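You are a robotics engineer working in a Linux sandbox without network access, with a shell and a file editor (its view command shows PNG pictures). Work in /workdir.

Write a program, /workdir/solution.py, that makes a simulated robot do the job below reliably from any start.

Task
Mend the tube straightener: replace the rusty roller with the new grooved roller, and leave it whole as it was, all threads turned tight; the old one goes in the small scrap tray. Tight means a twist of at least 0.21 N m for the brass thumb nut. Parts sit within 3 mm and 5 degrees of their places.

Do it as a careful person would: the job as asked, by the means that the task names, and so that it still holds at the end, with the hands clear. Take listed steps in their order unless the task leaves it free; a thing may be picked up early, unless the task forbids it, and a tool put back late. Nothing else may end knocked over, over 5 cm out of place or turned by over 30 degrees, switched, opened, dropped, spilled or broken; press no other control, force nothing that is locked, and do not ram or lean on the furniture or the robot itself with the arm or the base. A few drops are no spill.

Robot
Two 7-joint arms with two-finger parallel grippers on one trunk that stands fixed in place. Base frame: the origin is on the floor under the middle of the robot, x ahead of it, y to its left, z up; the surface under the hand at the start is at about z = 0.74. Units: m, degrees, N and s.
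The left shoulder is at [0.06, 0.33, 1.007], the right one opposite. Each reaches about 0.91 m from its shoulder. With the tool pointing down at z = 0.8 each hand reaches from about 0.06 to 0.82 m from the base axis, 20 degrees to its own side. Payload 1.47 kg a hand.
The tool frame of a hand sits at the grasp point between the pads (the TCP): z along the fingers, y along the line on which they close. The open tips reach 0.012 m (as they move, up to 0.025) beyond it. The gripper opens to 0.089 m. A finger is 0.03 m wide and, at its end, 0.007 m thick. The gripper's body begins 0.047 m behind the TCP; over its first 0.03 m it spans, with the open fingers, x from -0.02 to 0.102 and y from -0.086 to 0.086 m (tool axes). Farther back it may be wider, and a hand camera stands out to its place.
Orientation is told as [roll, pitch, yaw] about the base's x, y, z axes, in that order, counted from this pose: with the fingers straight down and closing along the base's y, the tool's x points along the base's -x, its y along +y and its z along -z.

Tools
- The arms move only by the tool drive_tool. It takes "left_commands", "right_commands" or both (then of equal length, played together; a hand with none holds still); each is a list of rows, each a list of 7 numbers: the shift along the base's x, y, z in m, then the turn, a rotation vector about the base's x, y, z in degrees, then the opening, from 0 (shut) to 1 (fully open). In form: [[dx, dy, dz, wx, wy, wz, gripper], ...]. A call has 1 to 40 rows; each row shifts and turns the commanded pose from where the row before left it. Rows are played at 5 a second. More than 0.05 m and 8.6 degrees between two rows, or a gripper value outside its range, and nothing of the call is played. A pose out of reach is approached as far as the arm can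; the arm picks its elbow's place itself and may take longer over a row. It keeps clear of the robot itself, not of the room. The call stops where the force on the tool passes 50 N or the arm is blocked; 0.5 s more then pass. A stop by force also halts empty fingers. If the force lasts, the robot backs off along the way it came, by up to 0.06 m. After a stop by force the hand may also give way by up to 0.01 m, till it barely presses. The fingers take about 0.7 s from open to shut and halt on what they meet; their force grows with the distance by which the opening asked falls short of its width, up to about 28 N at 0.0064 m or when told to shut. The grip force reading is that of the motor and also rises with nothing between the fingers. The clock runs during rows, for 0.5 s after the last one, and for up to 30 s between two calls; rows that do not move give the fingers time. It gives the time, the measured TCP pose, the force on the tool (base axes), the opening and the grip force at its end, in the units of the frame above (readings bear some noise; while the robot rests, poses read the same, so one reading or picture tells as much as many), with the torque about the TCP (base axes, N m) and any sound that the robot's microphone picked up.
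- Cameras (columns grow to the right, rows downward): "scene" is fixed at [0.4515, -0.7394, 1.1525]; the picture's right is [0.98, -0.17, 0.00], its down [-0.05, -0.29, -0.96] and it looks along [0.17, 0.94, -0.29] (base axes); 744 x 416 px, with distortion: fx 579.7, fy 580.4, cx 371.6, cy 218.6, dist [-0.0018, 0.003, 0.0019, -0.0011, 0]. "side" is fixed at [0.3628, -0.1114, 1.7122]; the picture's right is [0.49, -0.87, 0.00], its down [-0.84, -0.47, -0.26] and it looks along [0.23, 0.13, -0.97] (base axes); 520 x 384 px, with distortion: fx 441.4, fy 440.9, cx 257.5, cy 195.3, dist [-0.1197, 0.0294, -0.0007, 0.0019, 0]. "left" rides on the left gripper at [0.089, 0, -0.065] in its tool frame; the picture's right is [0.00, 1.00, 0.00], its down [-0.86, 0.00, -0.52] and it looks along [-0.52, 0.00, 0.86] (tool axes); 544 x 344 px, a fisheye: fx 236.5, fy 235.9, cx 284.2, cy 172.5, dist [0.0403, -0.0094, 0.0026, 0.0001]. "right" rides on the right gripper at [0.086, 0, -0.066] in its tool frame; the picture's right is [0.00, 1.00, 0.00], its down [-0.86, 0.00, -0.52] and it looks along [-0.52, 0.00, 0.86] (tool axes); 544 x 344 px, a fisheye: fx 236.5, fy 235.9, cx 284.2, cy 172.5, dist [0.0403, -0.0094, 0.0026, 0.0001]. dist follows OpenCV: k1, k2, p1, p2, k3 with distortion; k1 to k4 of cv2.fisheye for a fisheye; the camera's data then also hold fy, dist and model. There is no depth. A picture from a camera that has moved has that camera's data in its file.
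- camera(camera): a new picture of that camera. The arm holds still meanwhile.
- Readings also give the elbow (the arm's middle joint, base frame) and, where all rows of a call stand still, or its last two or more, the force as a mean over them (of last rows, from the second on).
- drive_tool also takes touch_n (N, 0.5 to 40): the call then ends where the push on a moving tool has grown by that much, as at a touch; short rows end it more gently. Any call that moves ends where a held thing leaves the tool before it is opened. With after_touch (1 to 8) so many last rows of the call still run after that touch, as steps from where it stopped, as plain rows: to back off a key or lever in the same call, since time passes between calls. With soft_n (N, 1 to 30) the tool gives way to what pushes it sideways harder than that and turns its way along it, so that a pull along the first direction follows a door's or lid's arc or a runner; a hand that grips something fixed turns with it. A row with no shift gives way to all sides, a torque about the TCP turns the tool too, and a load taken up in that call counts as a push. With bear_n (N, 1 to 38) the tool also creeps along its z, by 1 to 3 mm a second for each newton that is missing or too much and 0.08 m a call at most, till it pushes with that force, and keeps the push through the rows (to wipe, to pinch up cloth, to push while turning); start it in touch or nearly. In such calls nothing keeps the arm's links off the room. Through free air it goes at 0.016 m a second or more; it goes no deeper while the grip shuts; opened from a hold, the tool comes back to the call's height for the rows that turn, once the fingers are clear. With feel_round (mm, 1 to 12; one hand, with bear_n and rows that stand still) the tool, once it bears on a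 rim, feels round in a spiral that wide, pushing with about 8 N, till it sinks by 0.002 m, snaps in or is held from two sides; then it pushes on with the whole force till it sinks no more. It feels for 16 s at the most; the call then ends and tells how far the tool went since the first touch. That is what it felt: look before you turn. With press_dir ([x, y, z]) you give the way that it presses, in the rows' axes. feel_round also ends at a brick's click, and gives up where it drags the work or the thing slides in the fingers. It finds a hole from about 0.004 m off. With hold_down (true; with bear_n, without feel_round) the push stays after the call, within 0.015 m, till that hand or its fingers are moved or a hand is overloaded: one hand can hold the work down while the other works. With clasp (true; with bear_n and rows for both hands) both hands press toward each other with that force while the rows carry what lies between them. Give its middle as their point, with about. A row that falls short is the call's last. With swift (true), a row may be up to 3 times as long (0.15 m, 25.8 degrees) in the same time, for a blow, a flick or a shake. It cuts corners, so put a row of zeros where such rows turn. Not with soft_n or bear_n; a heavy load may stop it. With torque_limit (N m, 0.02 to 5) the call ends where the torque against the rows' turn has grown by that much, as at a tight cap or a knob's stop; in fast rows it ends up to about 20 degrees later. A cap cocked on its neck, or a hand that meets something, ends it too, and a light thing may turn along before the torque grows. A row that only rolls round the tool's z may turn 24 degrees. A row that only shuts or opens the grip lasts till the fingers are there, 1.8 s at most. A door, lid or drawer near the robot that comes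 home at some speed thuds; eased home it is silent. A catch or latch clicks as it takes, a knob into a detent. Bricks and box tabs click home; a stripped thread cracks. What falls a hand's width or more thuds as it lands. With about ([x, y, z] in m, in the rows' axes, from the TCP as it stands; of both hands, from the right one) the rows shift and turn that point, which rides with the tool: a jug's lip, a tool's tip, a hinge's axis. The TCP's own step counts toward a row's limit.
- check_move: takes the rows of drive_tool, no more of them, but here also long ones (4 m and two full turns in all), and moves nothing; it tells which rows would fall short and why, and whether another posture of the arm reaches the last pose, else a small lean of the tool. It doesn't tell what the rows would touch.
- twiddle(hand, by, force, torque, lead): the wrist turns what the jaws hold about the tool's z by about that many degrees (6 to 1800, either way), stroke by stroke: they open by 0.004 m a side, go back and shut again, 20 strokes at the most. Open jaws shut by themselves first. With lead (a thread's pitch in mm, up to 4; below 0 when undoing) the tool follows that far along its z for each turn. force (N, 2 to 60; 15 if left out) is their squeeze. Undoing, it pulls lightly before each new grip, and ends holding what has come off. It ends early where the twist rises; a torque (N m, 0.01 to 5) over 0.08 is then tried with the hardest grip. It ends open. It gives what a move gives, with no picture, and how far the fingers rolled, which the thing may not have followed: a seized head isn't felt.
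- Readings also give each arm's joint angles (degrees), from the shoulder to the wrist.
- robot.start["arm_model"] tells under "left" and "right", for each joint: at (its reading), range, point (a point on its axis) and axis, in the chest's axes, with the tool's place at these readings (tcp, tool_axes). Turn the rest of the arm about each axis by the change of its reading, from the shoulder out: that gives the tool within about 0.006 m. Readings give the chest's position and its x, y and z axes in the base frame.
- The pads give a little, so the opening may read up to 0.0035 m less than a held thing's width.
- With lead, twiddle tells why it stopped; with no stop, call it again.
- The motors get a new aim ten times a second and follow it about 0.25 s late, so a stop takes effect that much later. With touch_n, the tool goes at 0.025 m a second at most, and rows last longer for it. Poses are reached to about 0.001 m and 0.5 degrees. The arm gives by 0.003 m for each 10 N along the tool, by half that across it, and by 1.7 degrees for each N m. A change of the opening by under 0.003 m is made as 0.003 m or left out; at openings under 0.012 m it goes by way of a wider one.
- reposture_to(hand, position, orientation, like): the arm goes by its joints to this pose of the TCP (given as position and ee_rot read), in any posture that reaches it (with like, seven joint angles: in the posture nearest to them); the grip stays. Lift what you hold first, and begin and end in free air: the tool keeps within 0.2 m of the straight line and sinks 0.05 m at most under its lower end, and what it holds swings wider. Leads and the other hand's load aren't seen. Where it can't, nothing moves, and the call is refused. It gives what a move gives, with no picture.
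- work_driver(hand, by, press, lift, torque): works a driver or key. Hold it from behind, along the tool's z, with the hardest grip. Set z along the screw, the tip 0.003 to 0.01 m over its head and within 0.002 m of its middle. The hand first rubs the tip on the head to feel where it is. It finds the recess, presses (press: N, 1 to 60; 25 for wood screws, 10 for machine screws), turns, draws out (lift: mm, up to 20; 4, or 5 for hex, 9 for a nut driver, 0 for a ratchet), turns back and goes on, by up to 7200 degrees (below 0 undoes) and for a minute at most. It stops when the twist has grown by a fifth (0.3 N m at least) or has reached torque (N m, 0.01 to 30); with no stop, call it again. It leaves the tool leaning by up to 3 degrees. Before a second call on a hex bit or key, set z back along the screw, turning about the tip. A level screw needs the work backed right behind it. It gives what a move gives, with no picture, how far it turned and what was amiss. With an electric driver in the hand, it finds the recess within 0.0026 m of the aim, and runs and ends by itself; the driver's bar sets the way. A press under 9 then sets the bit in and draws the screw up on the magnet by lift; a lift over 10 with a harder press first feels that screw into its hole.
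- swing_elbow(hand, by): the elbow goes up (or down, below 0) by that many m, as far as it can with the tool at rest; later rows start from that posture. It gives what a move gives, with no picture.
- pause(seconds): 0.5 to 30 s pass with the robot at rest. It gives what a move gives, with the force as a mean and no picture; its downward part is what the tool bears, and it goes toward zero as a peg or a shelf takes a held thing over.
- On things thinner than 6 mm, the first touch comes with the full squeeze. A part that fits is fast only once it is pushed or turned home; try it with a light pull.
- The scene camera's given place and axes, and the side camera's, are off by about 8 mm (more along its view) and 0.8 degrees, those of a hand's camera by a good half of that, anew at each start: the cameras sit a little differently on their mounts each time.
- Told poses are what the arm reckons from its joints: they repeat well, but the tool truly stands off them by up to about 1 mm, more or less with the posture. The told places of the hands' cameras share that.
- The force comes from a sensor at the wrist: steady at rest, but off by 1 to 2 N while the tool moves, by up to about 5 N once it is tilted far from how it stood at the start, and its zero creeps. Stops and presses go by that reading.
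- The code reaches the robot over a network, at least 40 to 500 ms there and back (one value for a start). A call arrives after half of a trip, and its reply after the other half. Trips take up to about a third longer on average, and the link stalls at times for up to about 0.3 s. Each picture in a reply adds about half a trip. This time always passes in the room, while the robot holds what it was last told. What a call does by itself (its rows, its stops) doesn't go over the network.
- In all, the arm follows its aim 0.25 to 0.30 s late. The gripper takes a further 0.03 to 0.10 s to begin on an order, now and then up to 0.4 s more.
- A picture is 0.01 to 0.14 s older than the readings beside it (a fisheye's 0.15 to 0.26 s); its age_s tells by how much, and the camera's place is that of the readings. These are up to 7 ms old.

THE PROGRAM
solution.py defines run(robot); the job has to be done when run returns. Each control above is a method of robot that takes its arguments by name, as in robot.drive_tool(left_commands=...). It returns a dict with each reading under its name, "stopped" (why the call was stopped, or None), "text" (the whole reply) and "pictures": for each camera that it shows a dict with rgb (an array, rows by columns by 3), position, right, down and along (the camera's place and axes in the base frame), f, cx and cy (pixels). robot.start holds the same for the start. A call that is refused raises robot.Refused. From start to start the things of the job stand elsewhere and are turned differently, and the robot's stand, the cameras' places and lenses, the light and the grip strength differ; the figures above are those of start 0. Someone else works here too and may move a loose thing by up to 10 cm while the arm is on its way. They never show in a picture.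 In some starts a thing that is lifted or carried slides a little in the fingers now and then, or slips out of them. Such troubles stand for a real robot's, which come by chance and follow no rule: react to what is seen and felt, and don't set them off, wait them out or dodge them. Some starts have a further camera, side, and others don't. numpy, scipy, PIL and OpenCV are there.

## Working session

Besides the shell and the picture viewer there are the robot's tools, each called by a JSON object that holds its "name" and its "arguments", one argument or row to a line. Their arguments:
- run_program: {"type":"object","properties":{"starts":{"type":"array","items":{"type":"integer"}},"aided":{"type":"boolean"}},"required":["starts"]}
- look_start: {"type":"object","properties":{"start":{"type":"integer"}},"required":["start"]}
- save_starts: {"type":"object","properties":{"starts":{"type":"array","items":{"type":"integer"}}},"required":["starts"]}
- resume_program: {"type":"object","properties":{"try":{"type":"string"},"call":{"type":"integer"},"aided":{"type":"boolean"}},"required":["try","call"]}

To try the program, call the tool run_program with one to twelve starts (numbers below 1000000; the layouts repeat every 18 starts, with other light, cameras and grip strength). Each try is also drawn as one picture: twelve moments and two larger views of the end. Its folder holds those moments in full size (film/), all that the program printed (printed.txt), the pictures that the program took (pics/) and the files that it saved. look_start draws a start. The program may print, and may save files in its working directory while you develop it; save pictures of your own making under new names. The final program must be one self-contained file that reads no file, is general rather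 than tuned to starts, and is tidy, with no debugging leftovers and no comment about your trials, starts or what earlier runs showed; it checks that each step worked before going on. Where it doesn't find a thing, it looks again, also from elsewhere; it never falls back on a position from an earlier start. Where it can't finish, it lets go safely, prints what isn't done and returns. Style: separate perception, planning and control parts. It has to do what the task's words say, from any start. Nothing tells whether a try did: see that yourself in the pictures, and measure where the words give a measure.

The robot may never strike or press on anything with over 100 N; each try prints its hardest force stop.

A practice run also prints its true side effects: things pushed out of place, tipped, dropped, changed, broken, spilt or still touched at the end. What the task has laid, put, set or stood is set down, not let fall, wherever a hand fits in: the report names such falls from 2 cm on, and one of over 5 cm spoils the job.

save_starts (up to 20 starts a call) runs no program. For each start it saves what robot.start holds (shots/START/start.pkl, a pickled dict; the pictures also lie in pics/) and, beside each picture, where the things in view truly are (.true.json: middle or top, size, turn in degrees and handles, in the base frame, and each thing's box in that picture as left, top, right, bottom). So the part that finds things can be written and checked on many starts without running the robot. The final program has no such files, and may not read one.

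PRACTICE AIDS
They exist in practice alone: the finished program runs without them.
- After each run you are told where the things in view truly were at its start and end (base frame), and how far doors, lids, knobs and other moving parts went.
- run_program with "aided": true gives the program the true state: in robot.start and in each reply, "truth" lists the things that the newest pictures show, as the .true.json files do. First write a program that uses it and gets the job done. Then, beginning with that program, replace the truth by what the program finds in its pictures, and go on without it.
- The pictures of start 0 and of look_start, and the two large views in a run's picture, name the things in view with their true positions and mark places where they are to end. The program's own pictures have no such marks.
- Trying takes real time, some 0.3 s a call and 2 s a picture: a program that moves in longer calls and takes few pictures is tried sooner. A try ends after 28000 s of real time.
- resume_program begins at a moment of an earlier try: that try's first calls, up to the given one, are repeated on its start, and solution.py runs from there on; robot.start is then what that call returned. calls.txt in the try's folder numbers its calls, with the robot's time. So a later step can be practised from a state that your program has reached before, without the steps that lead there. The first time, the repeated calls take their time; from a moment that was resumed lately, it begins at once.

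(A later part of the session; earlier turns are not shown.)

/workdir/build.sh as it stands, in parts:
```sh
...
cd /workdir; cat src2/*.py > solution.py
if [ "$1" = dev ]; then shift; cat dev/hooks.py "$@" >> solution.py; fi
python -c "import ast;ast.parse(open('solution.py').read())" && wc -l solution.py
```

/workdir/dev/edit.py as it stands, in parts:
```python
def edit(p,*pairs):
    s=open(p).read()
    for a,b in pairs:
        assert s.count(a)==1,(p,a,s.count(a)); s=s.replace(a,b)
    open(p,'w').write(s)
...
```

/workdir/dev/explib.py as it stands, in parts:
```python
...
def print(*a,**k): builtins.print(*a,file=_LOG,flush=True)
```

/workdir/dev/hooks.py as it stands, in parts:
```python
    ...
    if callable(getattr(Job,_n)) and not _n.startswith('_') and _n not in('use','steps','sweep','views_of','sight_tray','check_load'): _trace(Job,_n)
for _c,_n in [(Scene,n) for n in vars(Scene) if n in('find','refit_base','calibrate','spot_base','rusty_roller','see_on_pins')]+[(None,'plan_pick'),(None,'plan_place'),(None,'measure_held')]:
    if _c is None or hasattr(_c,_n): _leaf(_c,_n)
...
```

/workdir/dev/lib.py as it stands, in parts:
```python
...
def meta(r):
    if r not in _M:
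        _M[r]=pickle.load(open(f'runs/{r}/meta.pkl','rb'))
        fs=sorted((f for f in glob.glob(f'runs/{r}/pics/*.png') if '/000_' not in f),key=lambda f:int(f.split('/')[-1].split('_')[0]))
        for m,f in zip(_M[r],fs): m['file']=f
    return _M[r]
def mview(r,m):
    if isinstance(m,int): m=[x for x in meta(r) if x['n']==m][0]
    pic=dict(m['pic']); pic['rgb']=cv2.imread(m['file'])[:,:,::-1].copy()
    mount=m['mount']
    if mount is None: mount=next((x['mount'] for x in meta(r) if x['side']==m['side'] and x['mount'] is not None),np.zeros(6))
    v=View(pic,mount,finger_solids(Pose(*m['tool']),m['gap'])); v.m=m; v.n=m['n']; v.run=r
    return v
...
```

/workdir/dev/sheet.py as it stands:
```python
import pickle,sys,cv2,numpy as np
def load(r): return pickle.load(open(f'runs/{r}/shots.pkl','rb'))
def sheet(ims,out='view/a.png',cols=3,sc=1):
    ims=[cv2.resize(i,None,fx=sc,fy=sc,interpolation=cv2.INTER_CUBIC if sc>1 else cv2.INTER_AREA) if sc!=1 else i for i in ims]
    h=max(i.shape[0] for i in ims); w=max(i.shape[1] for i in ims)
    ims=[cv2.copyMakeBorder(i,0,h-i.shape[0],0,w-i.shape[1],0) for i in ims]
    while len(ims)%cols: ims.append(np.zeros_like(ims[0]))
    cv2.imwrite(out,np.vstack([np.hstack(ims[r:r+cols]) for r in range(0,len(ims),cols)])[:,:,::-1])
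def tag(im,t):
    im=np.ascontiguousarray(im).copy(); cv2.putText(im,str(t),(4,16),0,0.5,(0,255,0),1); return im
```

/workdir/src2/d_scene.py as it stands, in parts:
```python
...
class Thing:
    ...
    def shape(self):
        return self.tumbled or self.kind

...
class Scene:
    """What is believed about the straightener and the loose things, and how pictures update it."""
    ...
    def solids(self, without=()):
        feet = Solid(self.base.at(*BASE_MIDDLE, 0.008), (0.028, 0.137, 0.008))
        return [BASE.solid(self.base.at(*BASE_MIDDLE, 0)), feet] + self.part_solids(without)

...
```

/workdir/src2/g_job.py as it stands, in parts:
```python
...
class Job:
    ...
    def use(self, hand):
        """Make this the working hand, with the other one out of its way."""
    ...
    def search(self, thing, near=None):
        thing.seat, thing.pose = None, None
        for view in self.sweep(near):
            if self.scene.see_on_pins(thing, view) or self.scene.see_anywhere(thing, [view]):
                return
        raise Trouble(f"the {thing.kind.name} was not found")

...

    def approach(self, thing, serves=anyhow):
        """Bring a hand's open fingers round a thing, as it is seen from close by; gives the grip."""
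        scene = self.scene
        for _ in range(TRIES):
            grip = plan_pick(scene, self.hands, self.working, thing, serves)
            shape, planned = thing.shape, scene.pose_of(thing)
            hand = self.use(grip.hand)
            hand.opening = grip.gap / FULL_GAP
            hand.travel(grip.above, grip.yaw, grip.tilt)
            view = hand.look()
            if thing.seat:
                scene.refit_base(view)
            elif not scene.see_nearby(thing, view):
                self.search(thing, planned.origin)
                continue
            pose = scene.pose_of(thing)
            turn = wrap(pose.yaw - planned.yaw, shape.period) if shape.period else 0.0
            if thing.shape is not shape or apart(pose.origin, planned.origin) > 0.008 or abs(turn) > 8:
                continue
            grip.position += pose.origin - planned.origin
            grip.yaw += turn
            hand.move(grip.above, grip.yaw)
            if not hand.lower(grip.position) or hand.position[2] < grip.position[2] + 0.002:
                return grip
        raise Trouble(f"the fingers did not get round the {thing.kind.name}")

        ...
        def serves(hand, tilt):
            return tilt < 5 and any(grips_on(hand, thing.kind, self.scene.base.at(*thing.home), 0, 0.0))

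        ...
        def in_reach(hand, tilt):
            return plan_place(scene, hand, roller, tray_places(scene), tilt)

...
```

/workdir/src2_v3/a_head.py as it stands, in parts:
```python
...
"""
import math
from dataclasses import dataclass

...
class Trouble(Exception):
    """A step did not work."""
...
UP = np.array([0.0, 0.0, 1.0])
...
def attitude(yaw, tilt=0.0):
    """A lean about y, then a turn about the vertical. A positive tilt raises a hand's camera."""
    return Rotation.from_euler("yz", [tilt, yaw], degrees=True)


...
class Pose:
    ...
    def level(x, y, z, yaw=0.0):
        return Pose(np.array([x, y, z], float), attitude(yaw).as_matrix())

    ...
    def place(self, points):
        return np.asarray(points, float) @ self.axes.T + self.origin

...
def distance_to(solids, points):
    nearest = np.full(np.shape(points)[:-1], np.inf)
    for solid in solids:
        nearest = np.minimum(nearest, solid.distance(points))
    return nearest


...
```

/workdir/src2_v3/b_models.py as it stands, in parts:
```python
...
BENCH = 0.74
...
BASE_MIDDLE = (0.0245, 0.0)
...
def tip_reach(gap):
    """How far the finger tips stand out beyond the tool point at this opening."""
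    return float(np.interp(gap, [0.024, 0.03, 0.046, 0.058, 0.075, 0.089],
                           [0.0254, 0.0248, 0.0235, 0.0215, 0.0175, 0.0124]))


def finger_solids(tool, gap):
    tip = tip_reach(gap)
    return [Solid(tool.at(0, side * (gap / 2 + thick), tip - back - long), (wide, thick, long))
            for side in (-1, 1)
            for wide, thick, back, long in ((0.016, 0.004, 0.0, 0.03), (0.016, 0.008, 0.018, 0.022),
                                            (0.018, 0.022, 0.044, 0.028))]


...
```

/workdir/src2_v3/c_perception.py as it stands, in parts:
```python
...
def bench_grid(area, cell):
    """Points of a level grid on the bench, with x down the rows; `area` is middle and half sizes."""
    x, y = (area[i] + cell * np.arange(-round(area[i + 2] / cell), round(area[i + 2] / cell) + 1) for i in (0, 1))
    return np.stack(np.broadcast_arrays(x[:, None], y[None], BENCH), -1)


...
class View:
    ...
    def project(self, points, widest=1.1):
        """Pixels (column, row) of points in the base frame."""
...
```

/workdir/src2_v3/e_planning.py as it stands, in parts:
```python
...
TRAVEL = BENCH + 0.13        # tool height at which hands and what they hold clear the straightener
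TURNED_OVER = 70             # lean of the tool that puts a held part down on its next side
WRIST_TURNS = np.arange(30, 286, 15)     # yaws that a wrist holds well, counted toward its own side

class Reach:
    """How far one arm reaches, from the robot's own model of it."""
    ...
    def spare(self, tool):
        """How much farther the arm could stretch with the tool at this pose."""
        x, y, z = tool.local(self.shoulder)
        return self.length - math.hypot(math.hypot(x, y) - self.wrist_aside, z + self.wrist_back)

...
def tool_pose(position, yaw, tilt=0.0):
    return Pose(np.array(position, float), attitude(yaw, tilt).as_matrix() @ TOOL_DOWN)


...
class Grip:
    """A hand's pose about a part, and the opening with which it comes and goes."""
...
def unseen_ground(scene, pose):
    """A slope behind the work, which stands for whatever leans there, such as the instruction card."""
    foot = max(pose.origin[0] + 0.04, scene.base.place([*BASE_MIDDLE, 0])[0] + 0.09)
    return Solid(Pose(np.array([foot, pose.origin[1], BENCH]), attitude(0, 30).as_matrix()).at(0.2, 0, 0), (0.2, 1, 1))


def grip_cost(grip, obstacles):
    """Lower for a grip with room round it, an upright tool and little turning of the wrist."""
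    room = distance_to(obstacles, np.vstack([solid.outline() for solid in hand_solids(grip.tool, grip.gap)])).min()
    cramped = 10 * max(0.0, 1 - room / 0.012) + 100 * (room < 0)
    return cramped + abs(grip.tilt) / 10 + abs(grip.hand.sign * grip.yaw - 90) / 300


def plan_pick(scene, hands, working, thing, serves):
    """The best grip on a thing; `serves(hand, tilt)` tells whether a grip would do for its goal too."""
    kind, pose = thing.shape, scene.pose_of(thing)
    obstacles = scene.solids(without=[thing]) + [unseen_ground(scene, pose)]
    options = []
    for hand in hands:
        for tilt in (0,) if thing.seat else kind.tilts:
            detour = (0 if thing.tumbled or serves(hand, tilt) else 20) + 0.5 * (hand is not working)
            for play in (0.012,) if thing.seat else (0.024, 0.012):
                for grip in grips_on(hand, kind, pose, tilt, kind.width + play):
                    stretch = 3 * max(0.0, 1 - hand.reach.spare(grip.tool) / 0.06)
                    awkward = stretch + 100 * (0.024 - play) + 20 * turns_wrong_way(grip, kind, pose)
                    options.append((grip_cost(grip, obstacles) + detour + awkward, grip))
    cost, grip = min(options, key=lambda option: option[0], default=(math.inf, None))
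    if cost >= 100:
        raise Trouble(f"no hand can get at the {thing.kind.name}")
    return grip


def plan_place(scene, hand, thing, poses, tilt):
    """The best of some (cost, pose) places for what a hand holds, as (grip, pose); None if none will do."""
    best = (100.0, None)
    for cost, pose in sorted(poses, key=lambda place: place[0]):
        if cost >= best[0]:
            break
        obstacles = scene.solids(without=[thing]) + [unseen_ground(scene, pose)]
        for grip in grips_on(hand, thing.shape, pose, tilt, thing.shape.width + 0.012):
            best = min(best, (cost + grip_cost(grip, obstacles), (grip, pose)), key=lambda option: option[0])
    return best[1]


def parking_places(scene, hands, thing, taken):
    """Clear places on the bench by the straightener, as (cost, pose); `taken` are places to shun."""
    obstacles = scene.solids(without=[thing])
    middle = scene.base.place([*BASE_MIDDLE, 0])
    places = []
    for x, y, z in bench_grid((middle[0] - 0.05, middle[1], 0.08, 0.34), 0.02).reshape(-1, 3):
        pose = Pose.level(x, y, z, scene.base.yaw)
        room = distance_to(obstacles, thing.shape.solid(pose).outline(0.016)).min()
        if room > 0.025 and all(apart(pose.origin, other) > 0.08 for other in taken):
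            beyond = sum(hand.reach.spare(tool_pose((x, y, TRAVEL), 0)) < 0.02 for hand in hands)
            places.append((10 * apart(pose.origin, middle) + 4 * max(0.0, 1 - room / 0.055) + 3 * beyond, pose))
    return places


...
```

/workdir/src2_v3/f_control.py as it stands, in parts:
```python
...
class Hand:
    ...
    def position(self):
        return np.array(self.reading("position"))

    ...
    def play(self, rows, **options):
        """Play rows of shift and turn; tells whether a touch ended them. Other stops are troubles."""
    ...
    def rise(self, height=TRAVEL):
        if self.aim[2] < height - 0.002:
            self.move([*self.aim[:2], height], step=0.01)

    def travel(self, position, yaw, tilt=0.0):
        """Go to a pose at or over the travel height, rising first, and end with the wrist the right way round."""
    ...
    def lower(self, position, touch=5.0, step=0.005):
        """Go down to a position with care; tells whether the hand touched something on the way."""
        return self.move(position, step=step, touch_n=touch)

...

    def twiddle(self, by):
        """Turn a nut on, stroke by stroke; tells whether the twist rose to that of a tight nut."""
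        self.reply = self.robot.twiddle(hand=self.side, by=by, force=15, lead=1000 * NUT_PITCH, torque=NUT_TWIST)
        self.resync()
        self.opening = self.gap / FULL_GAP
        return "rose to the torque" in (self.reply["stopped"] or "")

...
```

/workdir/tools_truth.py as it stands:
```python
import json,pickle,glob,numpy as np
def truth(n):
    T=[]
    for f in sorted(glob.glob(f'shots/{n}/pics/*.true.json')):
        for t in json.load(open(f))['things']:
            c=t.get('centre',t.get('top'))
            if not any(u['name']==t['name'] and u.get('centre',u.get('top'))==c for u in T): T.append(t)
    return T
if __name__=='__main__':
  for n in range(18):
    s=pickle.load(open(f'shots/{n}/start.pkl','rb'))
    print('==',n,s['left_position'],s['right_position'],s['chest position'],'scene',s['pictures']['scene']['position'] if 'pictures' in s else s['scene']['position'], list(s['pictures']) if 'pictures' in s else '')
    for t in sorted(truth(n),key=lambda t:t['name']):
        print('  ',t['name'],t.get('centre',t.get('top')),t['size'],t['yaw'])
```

{"name": "run_program", "arguments": {
  "starts": [1001,1002,1003,1004,1005,1006,1007,1008,1009,1010]
}}

```text
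start 1001: the program ran to its end; ended at 1085 s after 428 calls; force stops 0; side effects: none; picture: runs/026_start1001/film.png
truly, at the start (base frame, m): grooved roller middle [0.564, -0.002, 0.783], turned -90.0 degrees; grooved roller middle [0.439, -0.134, 0.752], turned -115.0 degrees; grooved roller middle [0.564, -0.146, 0.783], turned -90.0 degrees; grooved roller middle [0.613, -0.038, 0.783], turned -90.0 degrees; grooved roller middle [0.613, -0.11, 0.783], turned -90.0 degrees; long tie bar middle [0.564, -0.074, 0.801], turned -90.0 degrees; short tie bar middle [0.613, -0.074, 0.801], turned -90.0 degrees; brass thumb nut middle [0.564, -0.002, 0.813], turned -90.0 degrees; brass thumb nut middle [0.564, -0.146, 0.813], turned -90.0 degrees; brass thumb nut middle [0.613, -0.038, 0.813], turned -90.0 degrees; brass thumb nut middle [0.613, -0.11, 0.813], turned -90.0 degrees; rusty roller middle [0.564, -0.074, 0.783], turned -90.0 degrees; strt scrap top [0.513, 0.182, 0.744], turned -61.0 degrees; small scrap tray middle [0.513, 0.182, 0.758], turned -61.0 degrees
truly, at the end (base frame, m): grooved roller middle [0.564, -0.002, 0.783], turned -90.0 degrees; grooved roller middle [0.564, -0.074, 0.783], turned 154.0 degrees; grooved roller middle [0.564, -0.146, 0.783], turned -90.0 degrees; grooved roller middle [0.613, -0.038, 0.783], turned -90.0 degrees; grooved roller middle [0.613, -0.11, 0.783], turned -90.0 degrees; long tie bar middle [0.564, -0.074, 0.801], turned -90.0 degrees; short tie bar middle [0.613, -0.074, 0.801], turned -90.0 degrees; brass thumb nut middle [0.564, -0.002, 0.813], turned -170.0 degrees; brass thumb nut middle [0.564, -0.146, 0.813], turned -144.0 degrees; brass thumb nut middle [0.613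, -0.038, 0.813], turned -101.0 degrees; brass thumb nut middle [0.613, -0.11, 0.813], turned -101.0 degrees; rusty roller middle [0.511, 0.178, 0.756], turned -15.0 degrees; strt scrap top [0.513, 0.182, 0.744], turned -61.0 degrees; small scrap tray middle [0.513, 0.182, 0.758], turned -61.0 degrees
Trying again: the left hand was stopped: stopped in row 5 (left hand): the held thing left the tool; the commanded pose is now the measured one
Trying again: the fingers missed the thumb nut
The new roller is in, all nuts are tight and the rusty roller is in the tray.

start 1002: the program ran to its end; ended at 935 s after 397 calls; force stops 0; side effects: none; picture: runs/026_start1002/film.png
truly, at the start (base frame, m): grooved roller middle [0.564, -0.052, 0.783], turned -90.0 degrees; grooved roller middle [0.533, -0.421, 0.752], turned -156.0 degrees; grooved roller middle [0.564, -0.196, 0.783], turned -90.0 degrees; grooved roller middle [0.613, -0.088, 0.783], turned -90.0 degrees; grooved roller middle [0.613, -0.16, 0.783], turned -90.0 degrees; long tie bar middle [0.564, -0.124, 0.801], turned -90.0 degrees; short tie bar middle [0.613, -0.124, 0.801], turned -90.0 degrees; brass thumb nut middle [0.564, -0.052, 0.813], turned -90.0 degrees; brass thumb nut middle [0.564, -0.196, 0.813], turned -90.0 degrees; brass thumb nut middle [0.613, -0.088, 0.813], turned -90.0 degrees; brass thumb nut middle [0.613, -0.16, 0.813], turned -90.0 degrees; rusty roller middle [0.564, -0.124, 0.783], turned -90.0 degrees; strt scrap top [0.629, 0.128, 0.744], turned -96.0 degrees; small scrap tray middle [0.629, 0.128, 0.758], turned -96.0 degrees
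truly, at the end (base frame, m): grooved roller middle [0.564, -0.052, 0.783], turned -90.0 degrees; grooved roller middle [0.563, -0.124, 0.783], turned 114.0 degrees; grooved roller middle [0.564, -0.196, 0.783], turned -90.0 degrees; grooved roller middle [0.613, -0.088, 0.783], turned -90.0 degrees; grooved roller middle [0.613, -0.16, 0.783], turned -90.0 degrees; long tie bar middle [0.564, -0.124, 0.801], turned -90.0 degrees; short tie bar middle [0.613, -0.124, 0.801], turned -90.0 degrees; brass thumb nut middle [0.564, -0.052, 0.813], turned -152.0 degrees; brass thumb nut middle [0.564, -0.196, 0.813], turned -175.0 degrees; brass thumb nut middle [0.613, -0.088, 0.813], turned -93.0 degrees; brass thumb nut middle [0.613, -0.16, 0.813], turned -103.0 degrees; rusty roller middle [0.63, 0.129, 0.756], turned 120.0 degrees; strt scrap top [0.629, 0.128, 0.744], turned -96.0 degrees
The new roller is in, all nuts are tight and the rusty roller is in the tray.

start 1003: the program ran to its end; ended at 1021 s after 409 calls; force stops 0; side effects: none; picture: runs/026_start1003/film.png
truly, at the start (base frame, m): grooved roller middle [0.613, 0.098, 0.783], turned -90.0 degrees; grooved roller middle [0.756, -0.108, 0.752], turned -178.0 degrees; grooved roller middle [0.614, -0.046, 0.783], turned -90.0 degrees; grooved roller middle [0.662, 0.062, 0.783], turned -90.0 degrees; grooved roller middle [0.663, -0.01, 0.783], turned -90.0 degrees; long tie bar middle [0.613, 0.026, 0.801], turned -90.0 degrees; short tie bar middle [0.662, 0.026, 0.801], turned -90.0 degrees; brass thumb nut middle [0.613, 0.098, 0.813], turned -90.0 degrees; brass thumb nut middle [0.614, -0.046, 0.813], turned -90.0 degrees; brass thumb nut middle [0.662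, 0.062, 0.813], turned -90.0 degrees; brass thumb nut middle [0.663, -0.01, 0.813], turned -90.0 degrees; rusty roller middle [0.613, 0.026, 0.783], turned -90.0 degrees; strt scrap top [0.559, 0.255, 0.744], turned -81.0 degrees; small scrap tray middle [0.559, 0.255, 0.758], turned -81.0 degrees
truly, at the end (base frame, m): grooved roller middle [0.613, 0.098, 0.783], turned -90.0 degrees; grooved roller middle [0.614, 0.026, 0.783], turned 123.0 degrees; grooved roller middle [0.614, -0.046, 0.783], turned -90.0 degrees; grooved roller middle [0.662, 0.062, 0.783], turned -90.0 degrees; grooved roller middle [0.663, -0.01, 0.783], turned -90.0 degrees; long tie bar middle [0.614, 0.027, 0.801], turned -90.0 degrees; short tie bar middle [0.662, 0.026, 0.801], turned -90.0 degrees; brass thumb nut middle [0.613, 0.098, 0.813], turned 133.0 degrees; brass thumb nut middle [0.614, -0.046, 0.813], turned -149.0 degrees; brass thumb nut middle [0.662, 0.062, 0.813], turned -100.0 degrees; brass thumb nut middle [0.663, -0.01, 0.813], turned -102.0 degrees; rusty roller middle [0.558, 0.255, 0.756], turned 137.0 degrees; strt scrap top [0.559, 0.255, 0.744], turned -81.0 degrees; small scrap tray middle [0.559, 0.255, 0.758], turned -81.0 degrees
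The new roller is in, all nuts are tight and the rusty roller is in the tray.

start 1004: the program ran to its end; ended at 1079 s after 423 calls; force stops 0; side effects: none; picture: runs/026_start1004/film.png
truly, at the start (base frame, m): grooved roller middle [0.563, 0.048, 0.783], turned -90.0 degrees; grooved roller middle [0.708, 0.019, 0.752], turned 145.0 degrees; grooved roller middle [0.564, -0.096, 0.783], turned -90.0 degrees; grooved roller middle [0.612, 0.012, 0.783], turned -90.0 degrees; grooved roller middle [0.613, -0.06, 0.783], turned -90.0 degrees; long tie bar middle [0.564, -0.024, 0.801], turned -90.0 degrees; short tie bar middle [0.613, -0.024, 0.801], turned -90.0 degrees; brass thumb nut middle [0.563, 0.048, 0.813], turned -90.0 degrees; brass thumb nut middle [0.564, -0.096, 0.813], turned -90.0 degrees; brass thumb nut middle [0.612, 0.012, 0.813], turned -90.0 degrees; brass thumb nut middle [0.613, -0.06, 0.813], turned -90.0 degrees; rusty roller middle [0.564, -0.024, 0.783], turned -90.0 degrees; strt scrap top [0.564, 0.247, 0.744], turned -69.0 degrees; small scrap tray middle [0.564, 0.247, 0.758], turned -69.0 degrees
truly, at the end (base frame, m): grooved roller middle [0.563, 0.048, 0.783], turned -90.0 degrees; grooved roller middle [0.564, -0.024, 0.783], turned -34.0 degrees; grooved roller middle [0.564, -0.096, 0.783], turned -90.0 degrees; grooved roller middle [0.612, 0.012, 0.783], turned -90.0 degrees; grooved roller middle [0.613, -0.06, 0.783], turned -90.0 degrees; long tie bar middle [0.564, -0.023, 0.801], turned -90.0 degrees; short tie bar middle [0.613, -0.024, 0.801], turned -90.0 degrees; brass thumb nut middle [0.563, 0.048, 0.813], turned -154.0 degrees; brass thumb nut middle [0.564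, -0.096, 0.813], turned 27.0 degrees; brass thumb nut middle [0.612, 0.012, 0.813], turned -100.0 degrees; brass thumb nut middle [0.613, -0.06, 0.813], turned -101.0 degrees; rusty roller middle [0.562, 0.248, 0.756], turned 147.0 degrees; strt scrap top [0.564, 0.247, 0.744], turned -69.0 degrees; small scrap tray middle [0.564, 0.247, 0.758], turned -69.0 degrees
The new roller is in, all nuts are tight and the rusty roller is in the tray.

start 1005: the program ran to its end; ended at 461 s after 286 calls; force stops 0; side effects: none; picture: runs/026_start1005/film.png
truly, at the start (base frame, m): grooved roller middle [0.613, 0.098, 0.783], turned -90.0 degrees; grooved roller middle [0.71, -0.151, 0.752], turned -78.0 degrees; grooved roller middle [0.614, -0.046, 0.783], turned -90.0 degrees; grooved roller middle [0.662, 0.062, 0.783], turned -90.0 degrees; grooved roller middle [0.663, -0.01, 0.783], turned -90.0 degrees; long tie bar middle [0.613, 0.026, 0.801], turned -90.0 degrees; short tie bar middle [0.662, 0.026, 0.801], turned -90.0 degrees; brass thumb nut middle [0.613, 0.098, 0.813], turned -90.0 degrees; brass thumb nut middle [0.614, -0.046, 0.813], turned -90.0 degrees; brass thumb nut middle [0.662, 0.062, 0.813], turned -90.0 degrees; brass thumb nut middle [0.663, -0.01, 0.813], turned -90.0 degrees; rusty roller middle [0.613, 0.026, 0.783], turned -90.0 degrees; strt scrap top [0.631, 0.291, 0.744], turned -99.0 degrees; small scrap tray middle [0.631, 0.291, 0.758], turned -99.0 degrees
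truly, at the end (base frame, m): grooved roller middle [0.613, 0.098, 0.783], turned -90.0 degrees; grooved roller middle [0.614, 0.026, 0.783], turned 131.0 degrees; grooved roller middle [0.614, -0.046, 0.783], turned -90.0 degrees; grooved roller middle [0.662, 0.062, 0.783], turned -90.0 degrees; grooved roller middle [0.663, -0.01, 0.783], turned -90.0 degrees; long tie bar middle [0.552, 0.122, 0.745], turned -90.0 degrees; short tie bar middle [0.662, 0.026, 0.801], turned -90.0 degrees; brass thumb nut middle [0.508, -0.074, 0.748], turned 146.0 degrees; brass thumb nut middle [0.508, 0.027, 0.748], turned -137.0 degrees; brass thumb nut middle [0.662, 0.062, 0.813], turned -90.0 degrees; brass thumb nut middle [0.663, -0.01, 0.813], turned -90.0 degrees; rusty roller middle [0.629, 0.292, 0.756], turned -135.0 degrees; strt scrap top [0.631, 0.291, 0.744], turned -99.0 degrees; small scrap tray middle [0.631, 0.291, 0.758], turned -99.0 degrees
Trying again: the left hand was stopped: stopped in row 7 (left hand): the held thing left the tool; the commanded pose is now the measured one
Trying again: no hand can get at the long tie bar
Trying again: no hand can get at the long tie bar
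Trying again: no hand can get at the long tie bar
Trying again: no hand can get at the long tie bar
Stopped: no hand can get at the long tie bar
Not done: fit the new roller and the tie bar; screw all nuts tight; see that the rusty roller is still in the tray

start 1006: the program ran to its end; ended at 1053 s after 448 calls; force stops 0; side effects: none; picture: runs/026_start1006/film.png
truly, at the start (base frame, m): grooved roller middle [0.613, 0.048, 0.783], turned -90.0 degrees; grooved roller middle [0.767, 0.023, 0.752], turned -133.0 degrees; grooved roller middle [0.614, -0.096, 0.783], turned -90.0 degrees; grooved roller middle [0.662, 0.012, 0.783], turned -90.0 degrees; grooved roller middle [0.663, -0.06, 0.783], turned -90.0 degrees; long tie bar middle [0.614, -0.024, 0.801], turned -90.0 degrees; short tie bar middle [0.663, -0.024, 0.801], turned -90.0 degrees; brass thumb nut middle [0.613, 0.048, 0.813], turned -90.0 degrees; brass thumb nut middle [0.614, -0.096, 0.813], turned -90.0 degrees; brass thumb nut middle [0.662, 0.012, 0.813], turned -90.0 degrees; brass thumb nut middle [0.663, -0.06, 0.813], turned -90.0 degrees; rusty roller middle [0.614, -0.024, 0.783], turned -90.0 degrees; strt scrap top [0.63, 0.226, 0.744], turned -93.0 degrees; small scrap tray middle [0.63, 0.226, 0.758], turned -93.0 degrees
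truly, at the end (base frame, m): grooved roller middle [0.613, 0.048, 0.783], turned -90.0 degrees; grooved roller middle [0.614, -0.024, 0.783], turned 77.0 degrees; grooved roller middle [0.614, -0.096, 0.783], turned -90.0 degrees; grooved roller middle [0.662, 0.012, 0.783], turned -90.0 degrees; grooved roller middle [0.663, -0.06, 0.783], turned -90.0 degrees; long tie bar middle [0.614, -0.023, 0.801], turned -90.0 degrees; short tie bar middle [0.663, -0.024, 0.801], turned -90.0 degrees; brass thumb nut middle [0.613, 0.048, 0.813], turned 133.0 degrees; brass thumb nut middle [0.614, -0.096, 0.813], turned -134.0 degrees; brass thumb nut middle [0.662, 0.012, 0.813], turned -100.0 degrees; brass thumb nut middle [0.663, -0.06, 0.813], turned -102.0 degrees; rusty roller middle [0.627, 0.227, 0.756], turned 135.0 degrees; strt scrap top [0.63, 0.226, 0.744], turned -93.0 degrees; small scrap tray middle [0.63, 0.226, 0.758], turned -93.0 degrees
Trying again: the left hand was stopped: stopped in row 11 (left hand): the held thing left the tool; the commanded pose is now the measured one
Trying again: the right hand was stopped: stopped in row 18 (right hand): the held thing left the tool; the commanded pose is now the measured one
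Trying again: the fingers missed the thumb nut
The new roller is in, all nuts are tight and the rusty roller is in the tray.

start 1007: the program ran to its end; ended at 980 s after 407 calls; force stops 0; side effects: none; picture: runs/026_start1007/film.png
truly, at the start (base frame, m): grooved roller middle [0.564, -0.002, 0.783], turned -90.0 degrees; grooved roller middle [0.629, -0.329, 0.752], turned -22.0 degrees; grooved roller middle [0.564, -0.146, 0.783], turned -90.0 degrees; grooved roller middle [0.613, -0.038, 0.783], turned -90.0 degrees; grooved roller middle [0.613, -0.11, 0.783], turned -90.0 degrees; long tie bar middle [0.564, -0.074, 0.801], turned -90.0 degrees; short tie bar middle [0.613, -0.074, 0.801], turned -90.0 degrees; brass thumb nut middle [0.564, -0.002, 0.813], turned -90.0 degrees; brass thumb nut middle [0.564, -0.146, 0.813], turned -90.0 degrees; brass thumb nut middle [0.613, -0.038, 0.813], turned -90.0 degrees; brass thumb nut middle [0.613, -0.11, 0.813], turned -90.0 degrees; rusty roller middle [0.564, -0.074, 0.783], turned -90.0 degrees; strt scrap top [0.64, 0.159, 0.744], turned -102.0 degrees; small scrap tray middle [0.64, 0.159, 0.758], turned -102.0 degrees
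truly, at the end (base frame, m): grooved roller middle [0.564, -0.002, 0.783], turned -90.0 degrees; grooved roller middle [0.564, -0.074, 0.783], turned -170.0 degrees; grooved roller middle [0.564, -0.146, 0.783], turned -90.0 degrees; grooved roller middle [0.613, -0.038, 0.783], turned -90.0 degrees; grooved roller middle [0.613, -0.11, 0.783], turned -90.0 degrees; long tie bar middle [0.564, -0.073, 0.801], turned -90.0 degrees; short tie bar middle [0.613, -0.074, 0.801], turned -90.0 degrees; brass thumb nut middle [0.563, -0.002, 0.813], turned -157.0 degrees; brass thumb nut middle [0.564, -0.146, 0.813], turned 26.0 degrees; brass thumb nut middle [0.613, -0.038, 0.813], turned -100.0 degrees; brass thumb nut middle [0.613, -0.11, 0.813], turned -101.0 degrees; rusty roller middle [0.64, 0.16, 0.756], turned 117.0 degrees; strt scrap top [0.64, 0.159, 0.744], turned -102.0 degrees
The new roller is in, all nuts are tight and the rusty roller is in the tray.

start 1008: the program ran to its end; ended at 1052 s after 424 calls; force stops 0; side effects: none; picture: runs/026_start1008/film.png
truly, at the start (base frame, m): grooved roller middle [0.564, -0.002, 0.783], turned -90.0 degrees; grooved roller middle [0.699, -0.118, 0.752], turned -36.0 degrees; grooved roller middle [0.564, -0.146, 0.783], turned -90.0 degrees; grooved roller middle [0.613, -0.038, 0.783], turned -90.0 degrees; grooved roller middle [0.613, -0.11, 0.783], turned -90.0 degrees; long tie bar middle [0.564, -0.074, 0.801], turned -90.0 degrees; short tie bar middle [0.613, -0.074, 0.801], turned -90.0 degrees; brass thumb nut middle [0.564, -0.002, 0.813], turned -90.0 degrees; brass thumb nut middle [0.564, -0.146, 0.813], turned -90.0 degrees; brass thumb nut middle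 [0.613, -0.038, 0.813], turned -90.0 degrees; brass thumb nut middle [0.613, -0.11, 0.813], turned -90.0 degrees; rusty roller middle [0.564, -0.074, 0.783], turned -90.0 degrees; strt scrap top [0.578, 0.206, 0.744], turned -112.0 degrees; small scrap tray middle [0.578, 0.206, 0.758], turned -112.0 degrees
truly, at the end (base frame, m): grooved roller middle [0.564, -0.002, 0.783], turned -90.0 degrees; grooved roller middle [0.564, -0.074, 0.783], turned 174.0 degrees; grooved roller middle [0.564, -0.146, 0.783], turned -90.0 degrees; grooved roller middle [0.613, -0.038, 0.783], turned -90.0 degrees; grooved roller middle [0.613, -0.11, 0.783], turned -90.0 degrees; long tie bar middle [0.564, -0.073, 0.801], turned -90.0 degrees; short tie bar middle [0.613, -0.074, 0.801], turned -90.0 degrees; brass thumb nut middle [0.564, -0.002, 0.813], turned 7.0 degrees; brass thumb nut middle [0.564, -0.146, 0.813], turned -115.0 degrees; brass thumb nut middle [0.613, -0.038, 0.813], turned -99.0 degrees; brass thumb nut middle [0.613, -0.11, 0.813], turned -101.0 degrees; rusty roller middle [0.579, 0.209, 0.756], turned -150.0 degrees; strt scrap top [0.578, 0.206, 0.744], turned -112.0 degrees; small scrap tray middle [0.578, 0.206, 0.758], turned -112.0 degrees
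The new roller is in, all nuts are tight and the rusty roller is in the tray.

start 1009: the program ran to its end; ended at 993 s after 399 calls; force stops 0; side effects: none; picture: runs/026_start1009/film.png
truly, at the start (base frame, m): grooved roller middle [0.564, -0.052, 0.783], turned -90.0 degrees; grooved roller middle [0.48, -0.353, 0.752], turned -167.0 degrees; grooved roller middle [0.564, -0.196, 0.783], turned -90.0 degrees; grooved roller middle [0.613, -0.088, 0.783], turned -90.0 degrees; grooved roller middle [0.613, -0.16, 0.783], turned -90.0 degrees; long tie bar middle [0.564, -0.124, 0.801], turned -90.0 degrees; short tie bar middle [0.613, -0.124, 0.801], turned -90.0 degrees; brass thumb nut middle [0.564, -0.052, 0.813], turned -90.0 degrees; brass thumb nut middle [0.564, -0.196, 0.813], turned -90.0 degrees; brass thumb nut middle [0.613, -0.088, 0.813], turned -90.0 degrees; brass thumb nut middle [0.613, -0.16, 0.813], turned -90.0 degrees; rusty roller middle [0.564, -0.124, 0.783], turned -90.0 degrees; strt scrap top [0.705, 0.113, 0.744], turned -98.0 degrees; small scrap tray middle [0.705, 0.113, 0.758], turned -98.0 degrees
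truly, at the end (base frame, m): grooved roller middle [0.564, -0.052, 0.783], turned -90.0 degrees; grooved roller middle [0.564, -0.124, 0.783], turned 102.0 degrees; grooved roller middle [0.564, -0.196, 0.783], turned -90.0 degrees; grooved roller middle [0.613, -0.088, 0.783], turned -90.0 degrees; grooved roller middle [0.613, -0.16, 0.783], turned -90.0 degrees; long tie bar middle [0.564, -0.123, 0.801], turned -90.0 degrees; short tie bar middle [0.613, -0.124, 0.801], turned -90.0 degrees; brass thumb nut middle [0.564, -0.052, 0.813], turned 11.0 degrees; brass thumb nut middle [0.564, -0.196, 0.813], turned -172.0 degrees; brass thumb nut middle [0.613, -0.088, 0.813], turned -101.0 degrees; brass thumb nut middle [0.613, -0.16, 0.813], turned -101.0 degrees; rusty roller middle [0.707, 0.116, 0.756], turned 120.0 degrees; strt scrap top [0.705, 0.113, 0.744], turned -98.0 degrees
The new roller is in, all nuts are tight and the rusty roller is in the tray.

start 1010: the program ran to its end; ended at 1041 s after 421 calls; force stops 0; side effects: none; picture: runs/026_start1010/film.png
truly, at the start (base frame, m): grooved roller middle [0.613, 0.098, 0.783], turned -90.0 degrees; grooved roller middle [0.756, -0.192, 0.752], turned 26.0 degrees; grooved roller middle [0.614, -0.046, 0.783], turned -90.0 degrees; grooved roller middle [0.662, 0.062, 0.783], turned -90.0 degrees; grooved roller middle [0.663, -0.01, 0.783], turned -90.0 degrees; long tie bar middle [0.613, 0.026, 0.801], turned -90.0 degrees; short tie bar middle [0.662, 0.026, 0.801], turned -90.0 degrees; brass thumb nut middle [0.613, 0.098, 0.813], turned -90.0 degrees; brass thumb nut middle [0.614, -0.046, 0.813], turned -90.0 degrees; brass thumb nut middle [0.662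, 0.062, 0.813], turned -90.0 degrees; brass thumb nut middle [0.663, -0.01, 0.813], turned -90.0 degrees; rusty roller middle [0.613, 0.026, 0.783], turned -90.0 degrees; strt scrap top [0.654, 0.321, 0.744], turned -98.0 degrees; small scrap tray middle [0.654, 0.321, 0.758], turned -98.0 degrees
truly, at the end (base frame, m): grooved roller middle [0.613, 0.098, 0.783], turned -90.0 degrees; grooved roller middle [0.614, 0.026, 0.783], turned 27.0 degrees; grooved roller middle [0.614, -0.046, 0.783], turned -90.0 degrees; grooved roller middle [0.662, 0.062, 0.783], turned -90.0 degrees; grooved roller middle [0.663, -0.01, 0.783], turned -90.0 degrees; long tie bar middle [0.614, 0.026, 0.801], turned -90.0 degrees; short tie bar middle [0.662, 0.026, 0.801], turned -90.0 degrees; brass thumb nut middle [0.613, 0.098, 0.813], turned 130.0 degrees; brass thumb nut middle [0.614, -0.046, 0.813], turned 64.0 degrees; brass thumb nut middle [0.662, 0.062, 0.813], turned -100.0 degrees; brass thumb nut middle [0.663, -0.01, 0.813], turned -101.0 degrees; rusty roller middle [0.653, 0.323, 0.756], turned 120.0 degrees; strt scrap top [0.654, 0.321, 0.744], turned -98.0 degrees; small scrap tray middle [0.654, 0.321, 0.758], turned -98.0 degrees
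The new roller is in, all nuts are tight and the rusty roller is in the tray.
```

```bash
cd /workdir; ls runs/026_start1005/pics | tail -14; grep -n "" runs/026_start1005/calls.txt | tail -34 | awk '{printf "%s %s; ",$1,$4}'; python - <<'E'
import cv2,glob,numpy as np
fs=sorted(glob.glob('/workdir/runs/026_start1005/pics/*.png'))[-1:]
im=cv2.imread(fs[0]); cv2.imwrite('/workdir/view/a.png',cv2.resize(im,None,fx=1.6,fy=1.6,interpolation=cv2.INTER_CUBIC))
E
```

```text
285_right.json
285_right.png
290_right.json
290_right.png
298_right.json
298_right.png
307_left.json
307_left.png
312_left.json
312_left.png
317_left.json
317_left.png
323_left.json
323_left.png
253:253 camera; 254:254 drive_tool; 255:255 drive_tool; 256:256 drive_tool; 257:257 drive_tool; 258:258 drive_tool; 259:259 drive_tool; 260:260 pause; 261:261 camera; 262:262 drive_tool; 263:263 drive_tool; 264:264 drive_tool; 265:265 reposture_to; 266:266 check_move; 267:267 drive_tool; 268:268 pause; 269:269 camera; 270:270 drive_tool; 271:271 check_move; 272:272 drive_tool; 273:273 pause; 274:274 camera; 275:275 drive_tool; 276:276 check_move; 277:277 drive_tool; 278:278 pause; 279:279 camera; 280:280 drive_tool; 281:281 check_move; 282:282 drive_tool; 283:283 pause; 284:284 camera; 285:285 drive_tool; 286:286 drive_tool; 
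```

View /workdir/view/a.png

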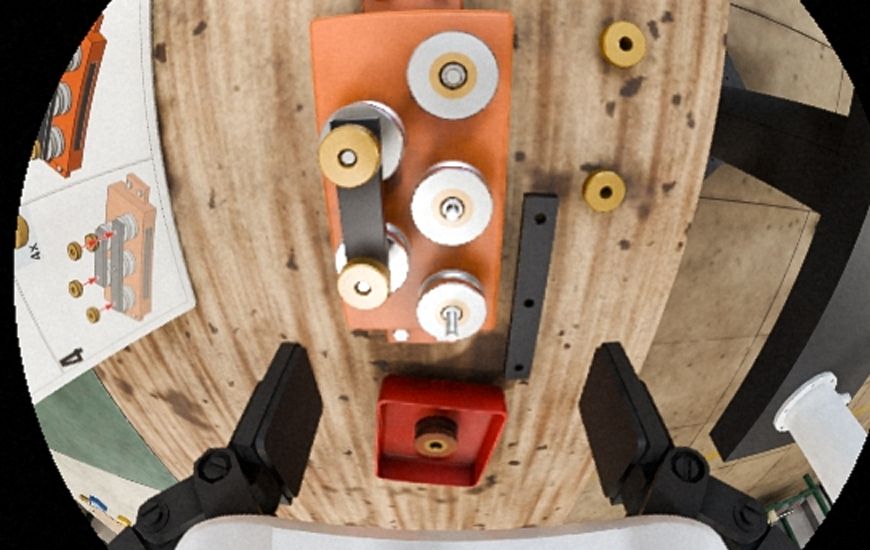

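```bash
cd /workdir; cat > /tmp/e.py <<'E'
exec(open('dev/edit.py').read())
edit('src2/e_planning.py',
('''    """The best grip on a thing; `serves(hand, tilt)` tells whether a grip would do for its goal too."""''',
 '''    """The best grip on a thing, or None; `serves(hand, tilt)` tells whether a grip would do for its goal too."""'''),
('''    cost, grip = min(options, key=lambda option: option[0], default=(math.inf, None))
    if cost >= 100:
        raise Trouble(f"no hand can get at the {thing.kind.name}")
    return grip
''','''    return cheapest(options)


def plan_drag(scene, hands, thing):
    """How shut fingers, pressed on top of a loose part, slide it into the open: (press, shift), or None."""
    solid = thing.shape.solid(thing.pose)
    obstacles, outline = scene.solids(without=[thing]) + [unseen_ground(scene, thing.pose)], solid.outline()
    front = min(solid.pose.origin[0], scene.base.place([*BASE_MIDDLE, 0])[0] - CLEAR_BENCH)
    shifts = []
    for shift in (attitude(turn).apply([far, 0, 0]) for turn in range(0, 360, 15) for far in (0.03, 0.06, 0.09)):
        room = [distance_to(obstacles, outline + share * shift).min() for share in np.linspace(0, 1, 10)]
        end = solid.pose.origin + shift
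        if min(room) > min(room[0], 0.004) - 0.001 and end[0] >= front:
            beyond = -max(hand.reach.spare(tool_pose((*end[:2], TRAVEL), 0)) for hand in hands)
            shifts.append((0.1 * np.linalg.norm(shift) - min(room[-1], 0.035) + max(0.0, beyond), shift))
    shift, presses = cheapest(shifts), []
    for hand, turn, tilt in itertools.product(hands, WRIST_TURNS, (0, -15, 20, 35) if shifts else ()):
        edge = tool_pose((0, 0, 0), hand.sign * turn, tilt).place([-0.015 * np.sign(tilt), 0, tip_reach(0)])
        press, end = (Grip(hand, np.array([*solid.pose.origin[:2], solid.top]) - edge + step, hand.sign * turn, tilt, 0)
                      for step in (0, shift))
        if press.in_reach() and end.in_reach():
            presses.append((grip_cost(press, obstacles) + grip_cost(end, obstacles), (press, shift)))
    return cheapest(presses)
'''),
('''def grip_cost(grip, obstacles):''','''def cheapest(options):
    """The best of some (cost, option); None if none is free of collisions."""
    return min([(COLLISION, None), *options], key=lambda option: option[0])[1]


def grip_cost(grip, obstacles):'''),
("+ 100 * (room < 0)","+ COLLISION * (room < 0)"),
("    best = (100.0, None)","    best = (COLLISION, None)"),
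('''WRIST_TURNS =''','''CLEAR_BENCH = 0.13           # how far the bench is safe to use in front of the straightener's middle
COLLISION = 100.0            # cost of a plan that would hit something
WRIST_TURNS ='''),
("bench_grid((middle[0] - 0.05, middle[1], 0.08, 0.34), 0.02)","bench_grid((middle[0] - CLEAR_BENCH + 0.08, middle[1], 0.08, 0.34), 0.02)"))
edit('src2/a_head.py',("import math\n","import itertools\nimport math\n"))
edit('src2/f_control.py',
('''    def twiddle(self, by):''','''    def drag(self, shift, push):
        """Bear down on what is under the finger tips and move level."""
        count = math.ceil(np.linalg.norm(shift) / 0.004)
        self.play([np.zeros(6)] * 5 + [[*(shift / count), 0, 0, 0]] * count, bear_n=push, press_dir=[0, 0, -1])

    def twiddle(self, by):'''))
edit('src2/g_job.py',
('''            grip = plan_pick(scene, self.hands, self.working, thing, serves)
''','''            grip = plan_pick(scene, self.hands, self.working, thing, serves)
            if grip is None:
                self.draw_clear(thing)
                continue
'''),
('''    def approach(self, thing, serves=anyhow):''','''    def draw_clear(self, thing):
        """Slide a part that no grip fits round into the open, under the finger tips, and find it again."""
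        plan = None if thing.seat else plan_drag(self.scene, self.hands, thing)
        if plan is None:
            raise Trouble(f"no hand can get at the {thing.kind.name}")
        press, shift = plan
        hand = self.use(press.hand)
        hand.opening = 0.0
        hand.travel(press.above, press.yaw, press.tilt)
        if hand.lower(press.position - 0.004 * UP) and hand.position[2] < press.position[2] + 0.005:
            hand.drag(shift, 10)
        hand.rise()
        self.search(thing, thing.pose.origin + shift)

    def approach(self, thing, serves=anyhow):'''))
edit('dev/hooks.py',("(None,'plan_pick'),","(None,'plan_pick'),(None,'plan_drag'),"))
E
python /tmp/e.py
cat > dev/t41.py <<'E'
exec(open('dev/lib.py').read())
import time,types
st=pickle.load(open('shots/0/start.pkl','rb'))
hands=[types.SimpleNamespace(side=s,sign=g,reach=Reach(st,s)) for s,g in(('left',1),('right',-1))]
def scene():
    sc=Scene(); sc.base=Pose.level(.6135,.026,BENCH,0); sc.spare.seat=sc.spare.home=sc.rollers[1].home; sc.rollers[1].seat=None
    sc.tray.pose=Pose.level(.631,.291,BENCH,-9)
    for t,p in((sc.bars[0],(.552,.122)),(sc.nuts[0],(.508,-.074)),(sc.nuts[1],(.508,.027))): t.seat=None; t.pose=Pose.level(*p,BENCH,0)
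    return sc
for name,i,p,yaw in [('bar',5,(.552,.122),0),('bar',5,(.5675,.026),0),('bar',5,(.5675,.122),0),('bar',5,(.71,.03),0),('bar',5,(.60,.178),90),('nut',7,(.5648,0),0),('nut',7,(.594,.151),0),('nut',7,(.712,0),0),('nut',7,(.54,.12),0),('roller',11,(.557,-.02),0),('roller',11,(.586,-.107),0),('roller',11,(.72,0),0)]:
    sc=scene(); t=sc.things[i]; t.seat=None; t.pose=Pose.level(*p,BENCH,yaw); t0=time.time()
    if i!=5: sc.bars[0].pose=Pose.level(.508,.16,BENCH,0)
    g=plan_pick(sc,hands,hands[0],t,anyhow); out=[g and (g.hand.side,g.yaw,g.tilt)]
    for k in range(3):
        if g: break
        d=plan_drag(sc,hands,t)
        if not d: out.append('nodrag'); break
        t.pose.origin+=d[1]; g=plan_pick(sc,hands,hands[0],t,anyhow); out+=[(d[0].hand.side,int(d[0].yaw),d[0].tilt,d[1]*1e3),g and (g.hand.side,g.yaw,g.tilt)]
    print(name,p,out,'%.1fs'%(time.time()-t0))
E
python dev/t41.py
```

```text
bar (0.552, 0.122) [None, ('right', -165, 0, array([-42.43,  42.43,   0.  ])), ('left', 90.0, 0)] 2.1s
bar (0.5675, 0.026) [None, 'nodrag'] 1.8s
bar (0.5675, 0.122) [None, ('left', 195, -15, array([-51.96,  30.  ,   0.  ])), ('left', 90.0, 0)] 1.8s
bar (0.71, 0.03) [None, ('left', 180, 20, array([ 7.76, 28.98,  0.  ])), None, ('left', 180, 20, array([ 7.76, 28.98,  0.  ])), None, ('left', 180, 20, array([ 0., 30.,  0.])), None] 2.6s
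bar (0.6, 0.178) [('left', 180.0, 30)] 0.1s
nut (0.5648, 0) [None, ('left', 90, 0, array([-42.43, -42.43,   0.  ])), ('left', 45.0, 0)] 4.2s
nut (0.594, 0.151) [None, ('right', -90, 20, array([-21.21,  21.21,   0.  ])), ('left', 120.0, 0)] 3.1s
nut (0.712, 0) [None, ('right', -180, 20, array([ 0., 60.,  0.])), None, ('left', 180, 20, array([ 7.76, 28.98,  0.  ])), ('left', 180.0, 20)] 3.5s
nut (0.54, 0.12) [('left', 180.0, 30)] 1.2s
roller (0.557, -0.02) [('left', 180.0, 20)] 1.4s
roller (0.586, -0.107) [('left', 45.0, 0)] 1.2s
roller (0.72, 0) [('left', 180.0, 20)] 0.6s
```

```bash
cd /workdir; cat > dev/t42.py <<'E'
exec(open('dev/lib.py').read())
ims=[]
M=meta('025_start77')
for want in (0.089,0.054,0.042,0.03):
    m=min((m for m in M if m['side']=='right'),key=lambda m:abs(m['gap']-want)); v=mview('025_start77',m)
    im=cv2.resize(np.uint8(255*(v.rgb/255.)**0.5),None,fx=1.5,fy=1.5,interpolation=cv2.INTER_CUBIC)
    for s in finger_solids(Pose(*m['tool']),m['gap']):
        px=v.project(s.outline(),widest=math.pi); cv2.polylines(im,[cv2.convexHull(np.round(px*1.5).astype(np.int32))],True,(0,255,0),1)
    ims.append(tag(im[250:,120:720],m['gap']))
sheet(ims,cols=2)
E
python dev/t42.py
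```

```text
(no output)
```

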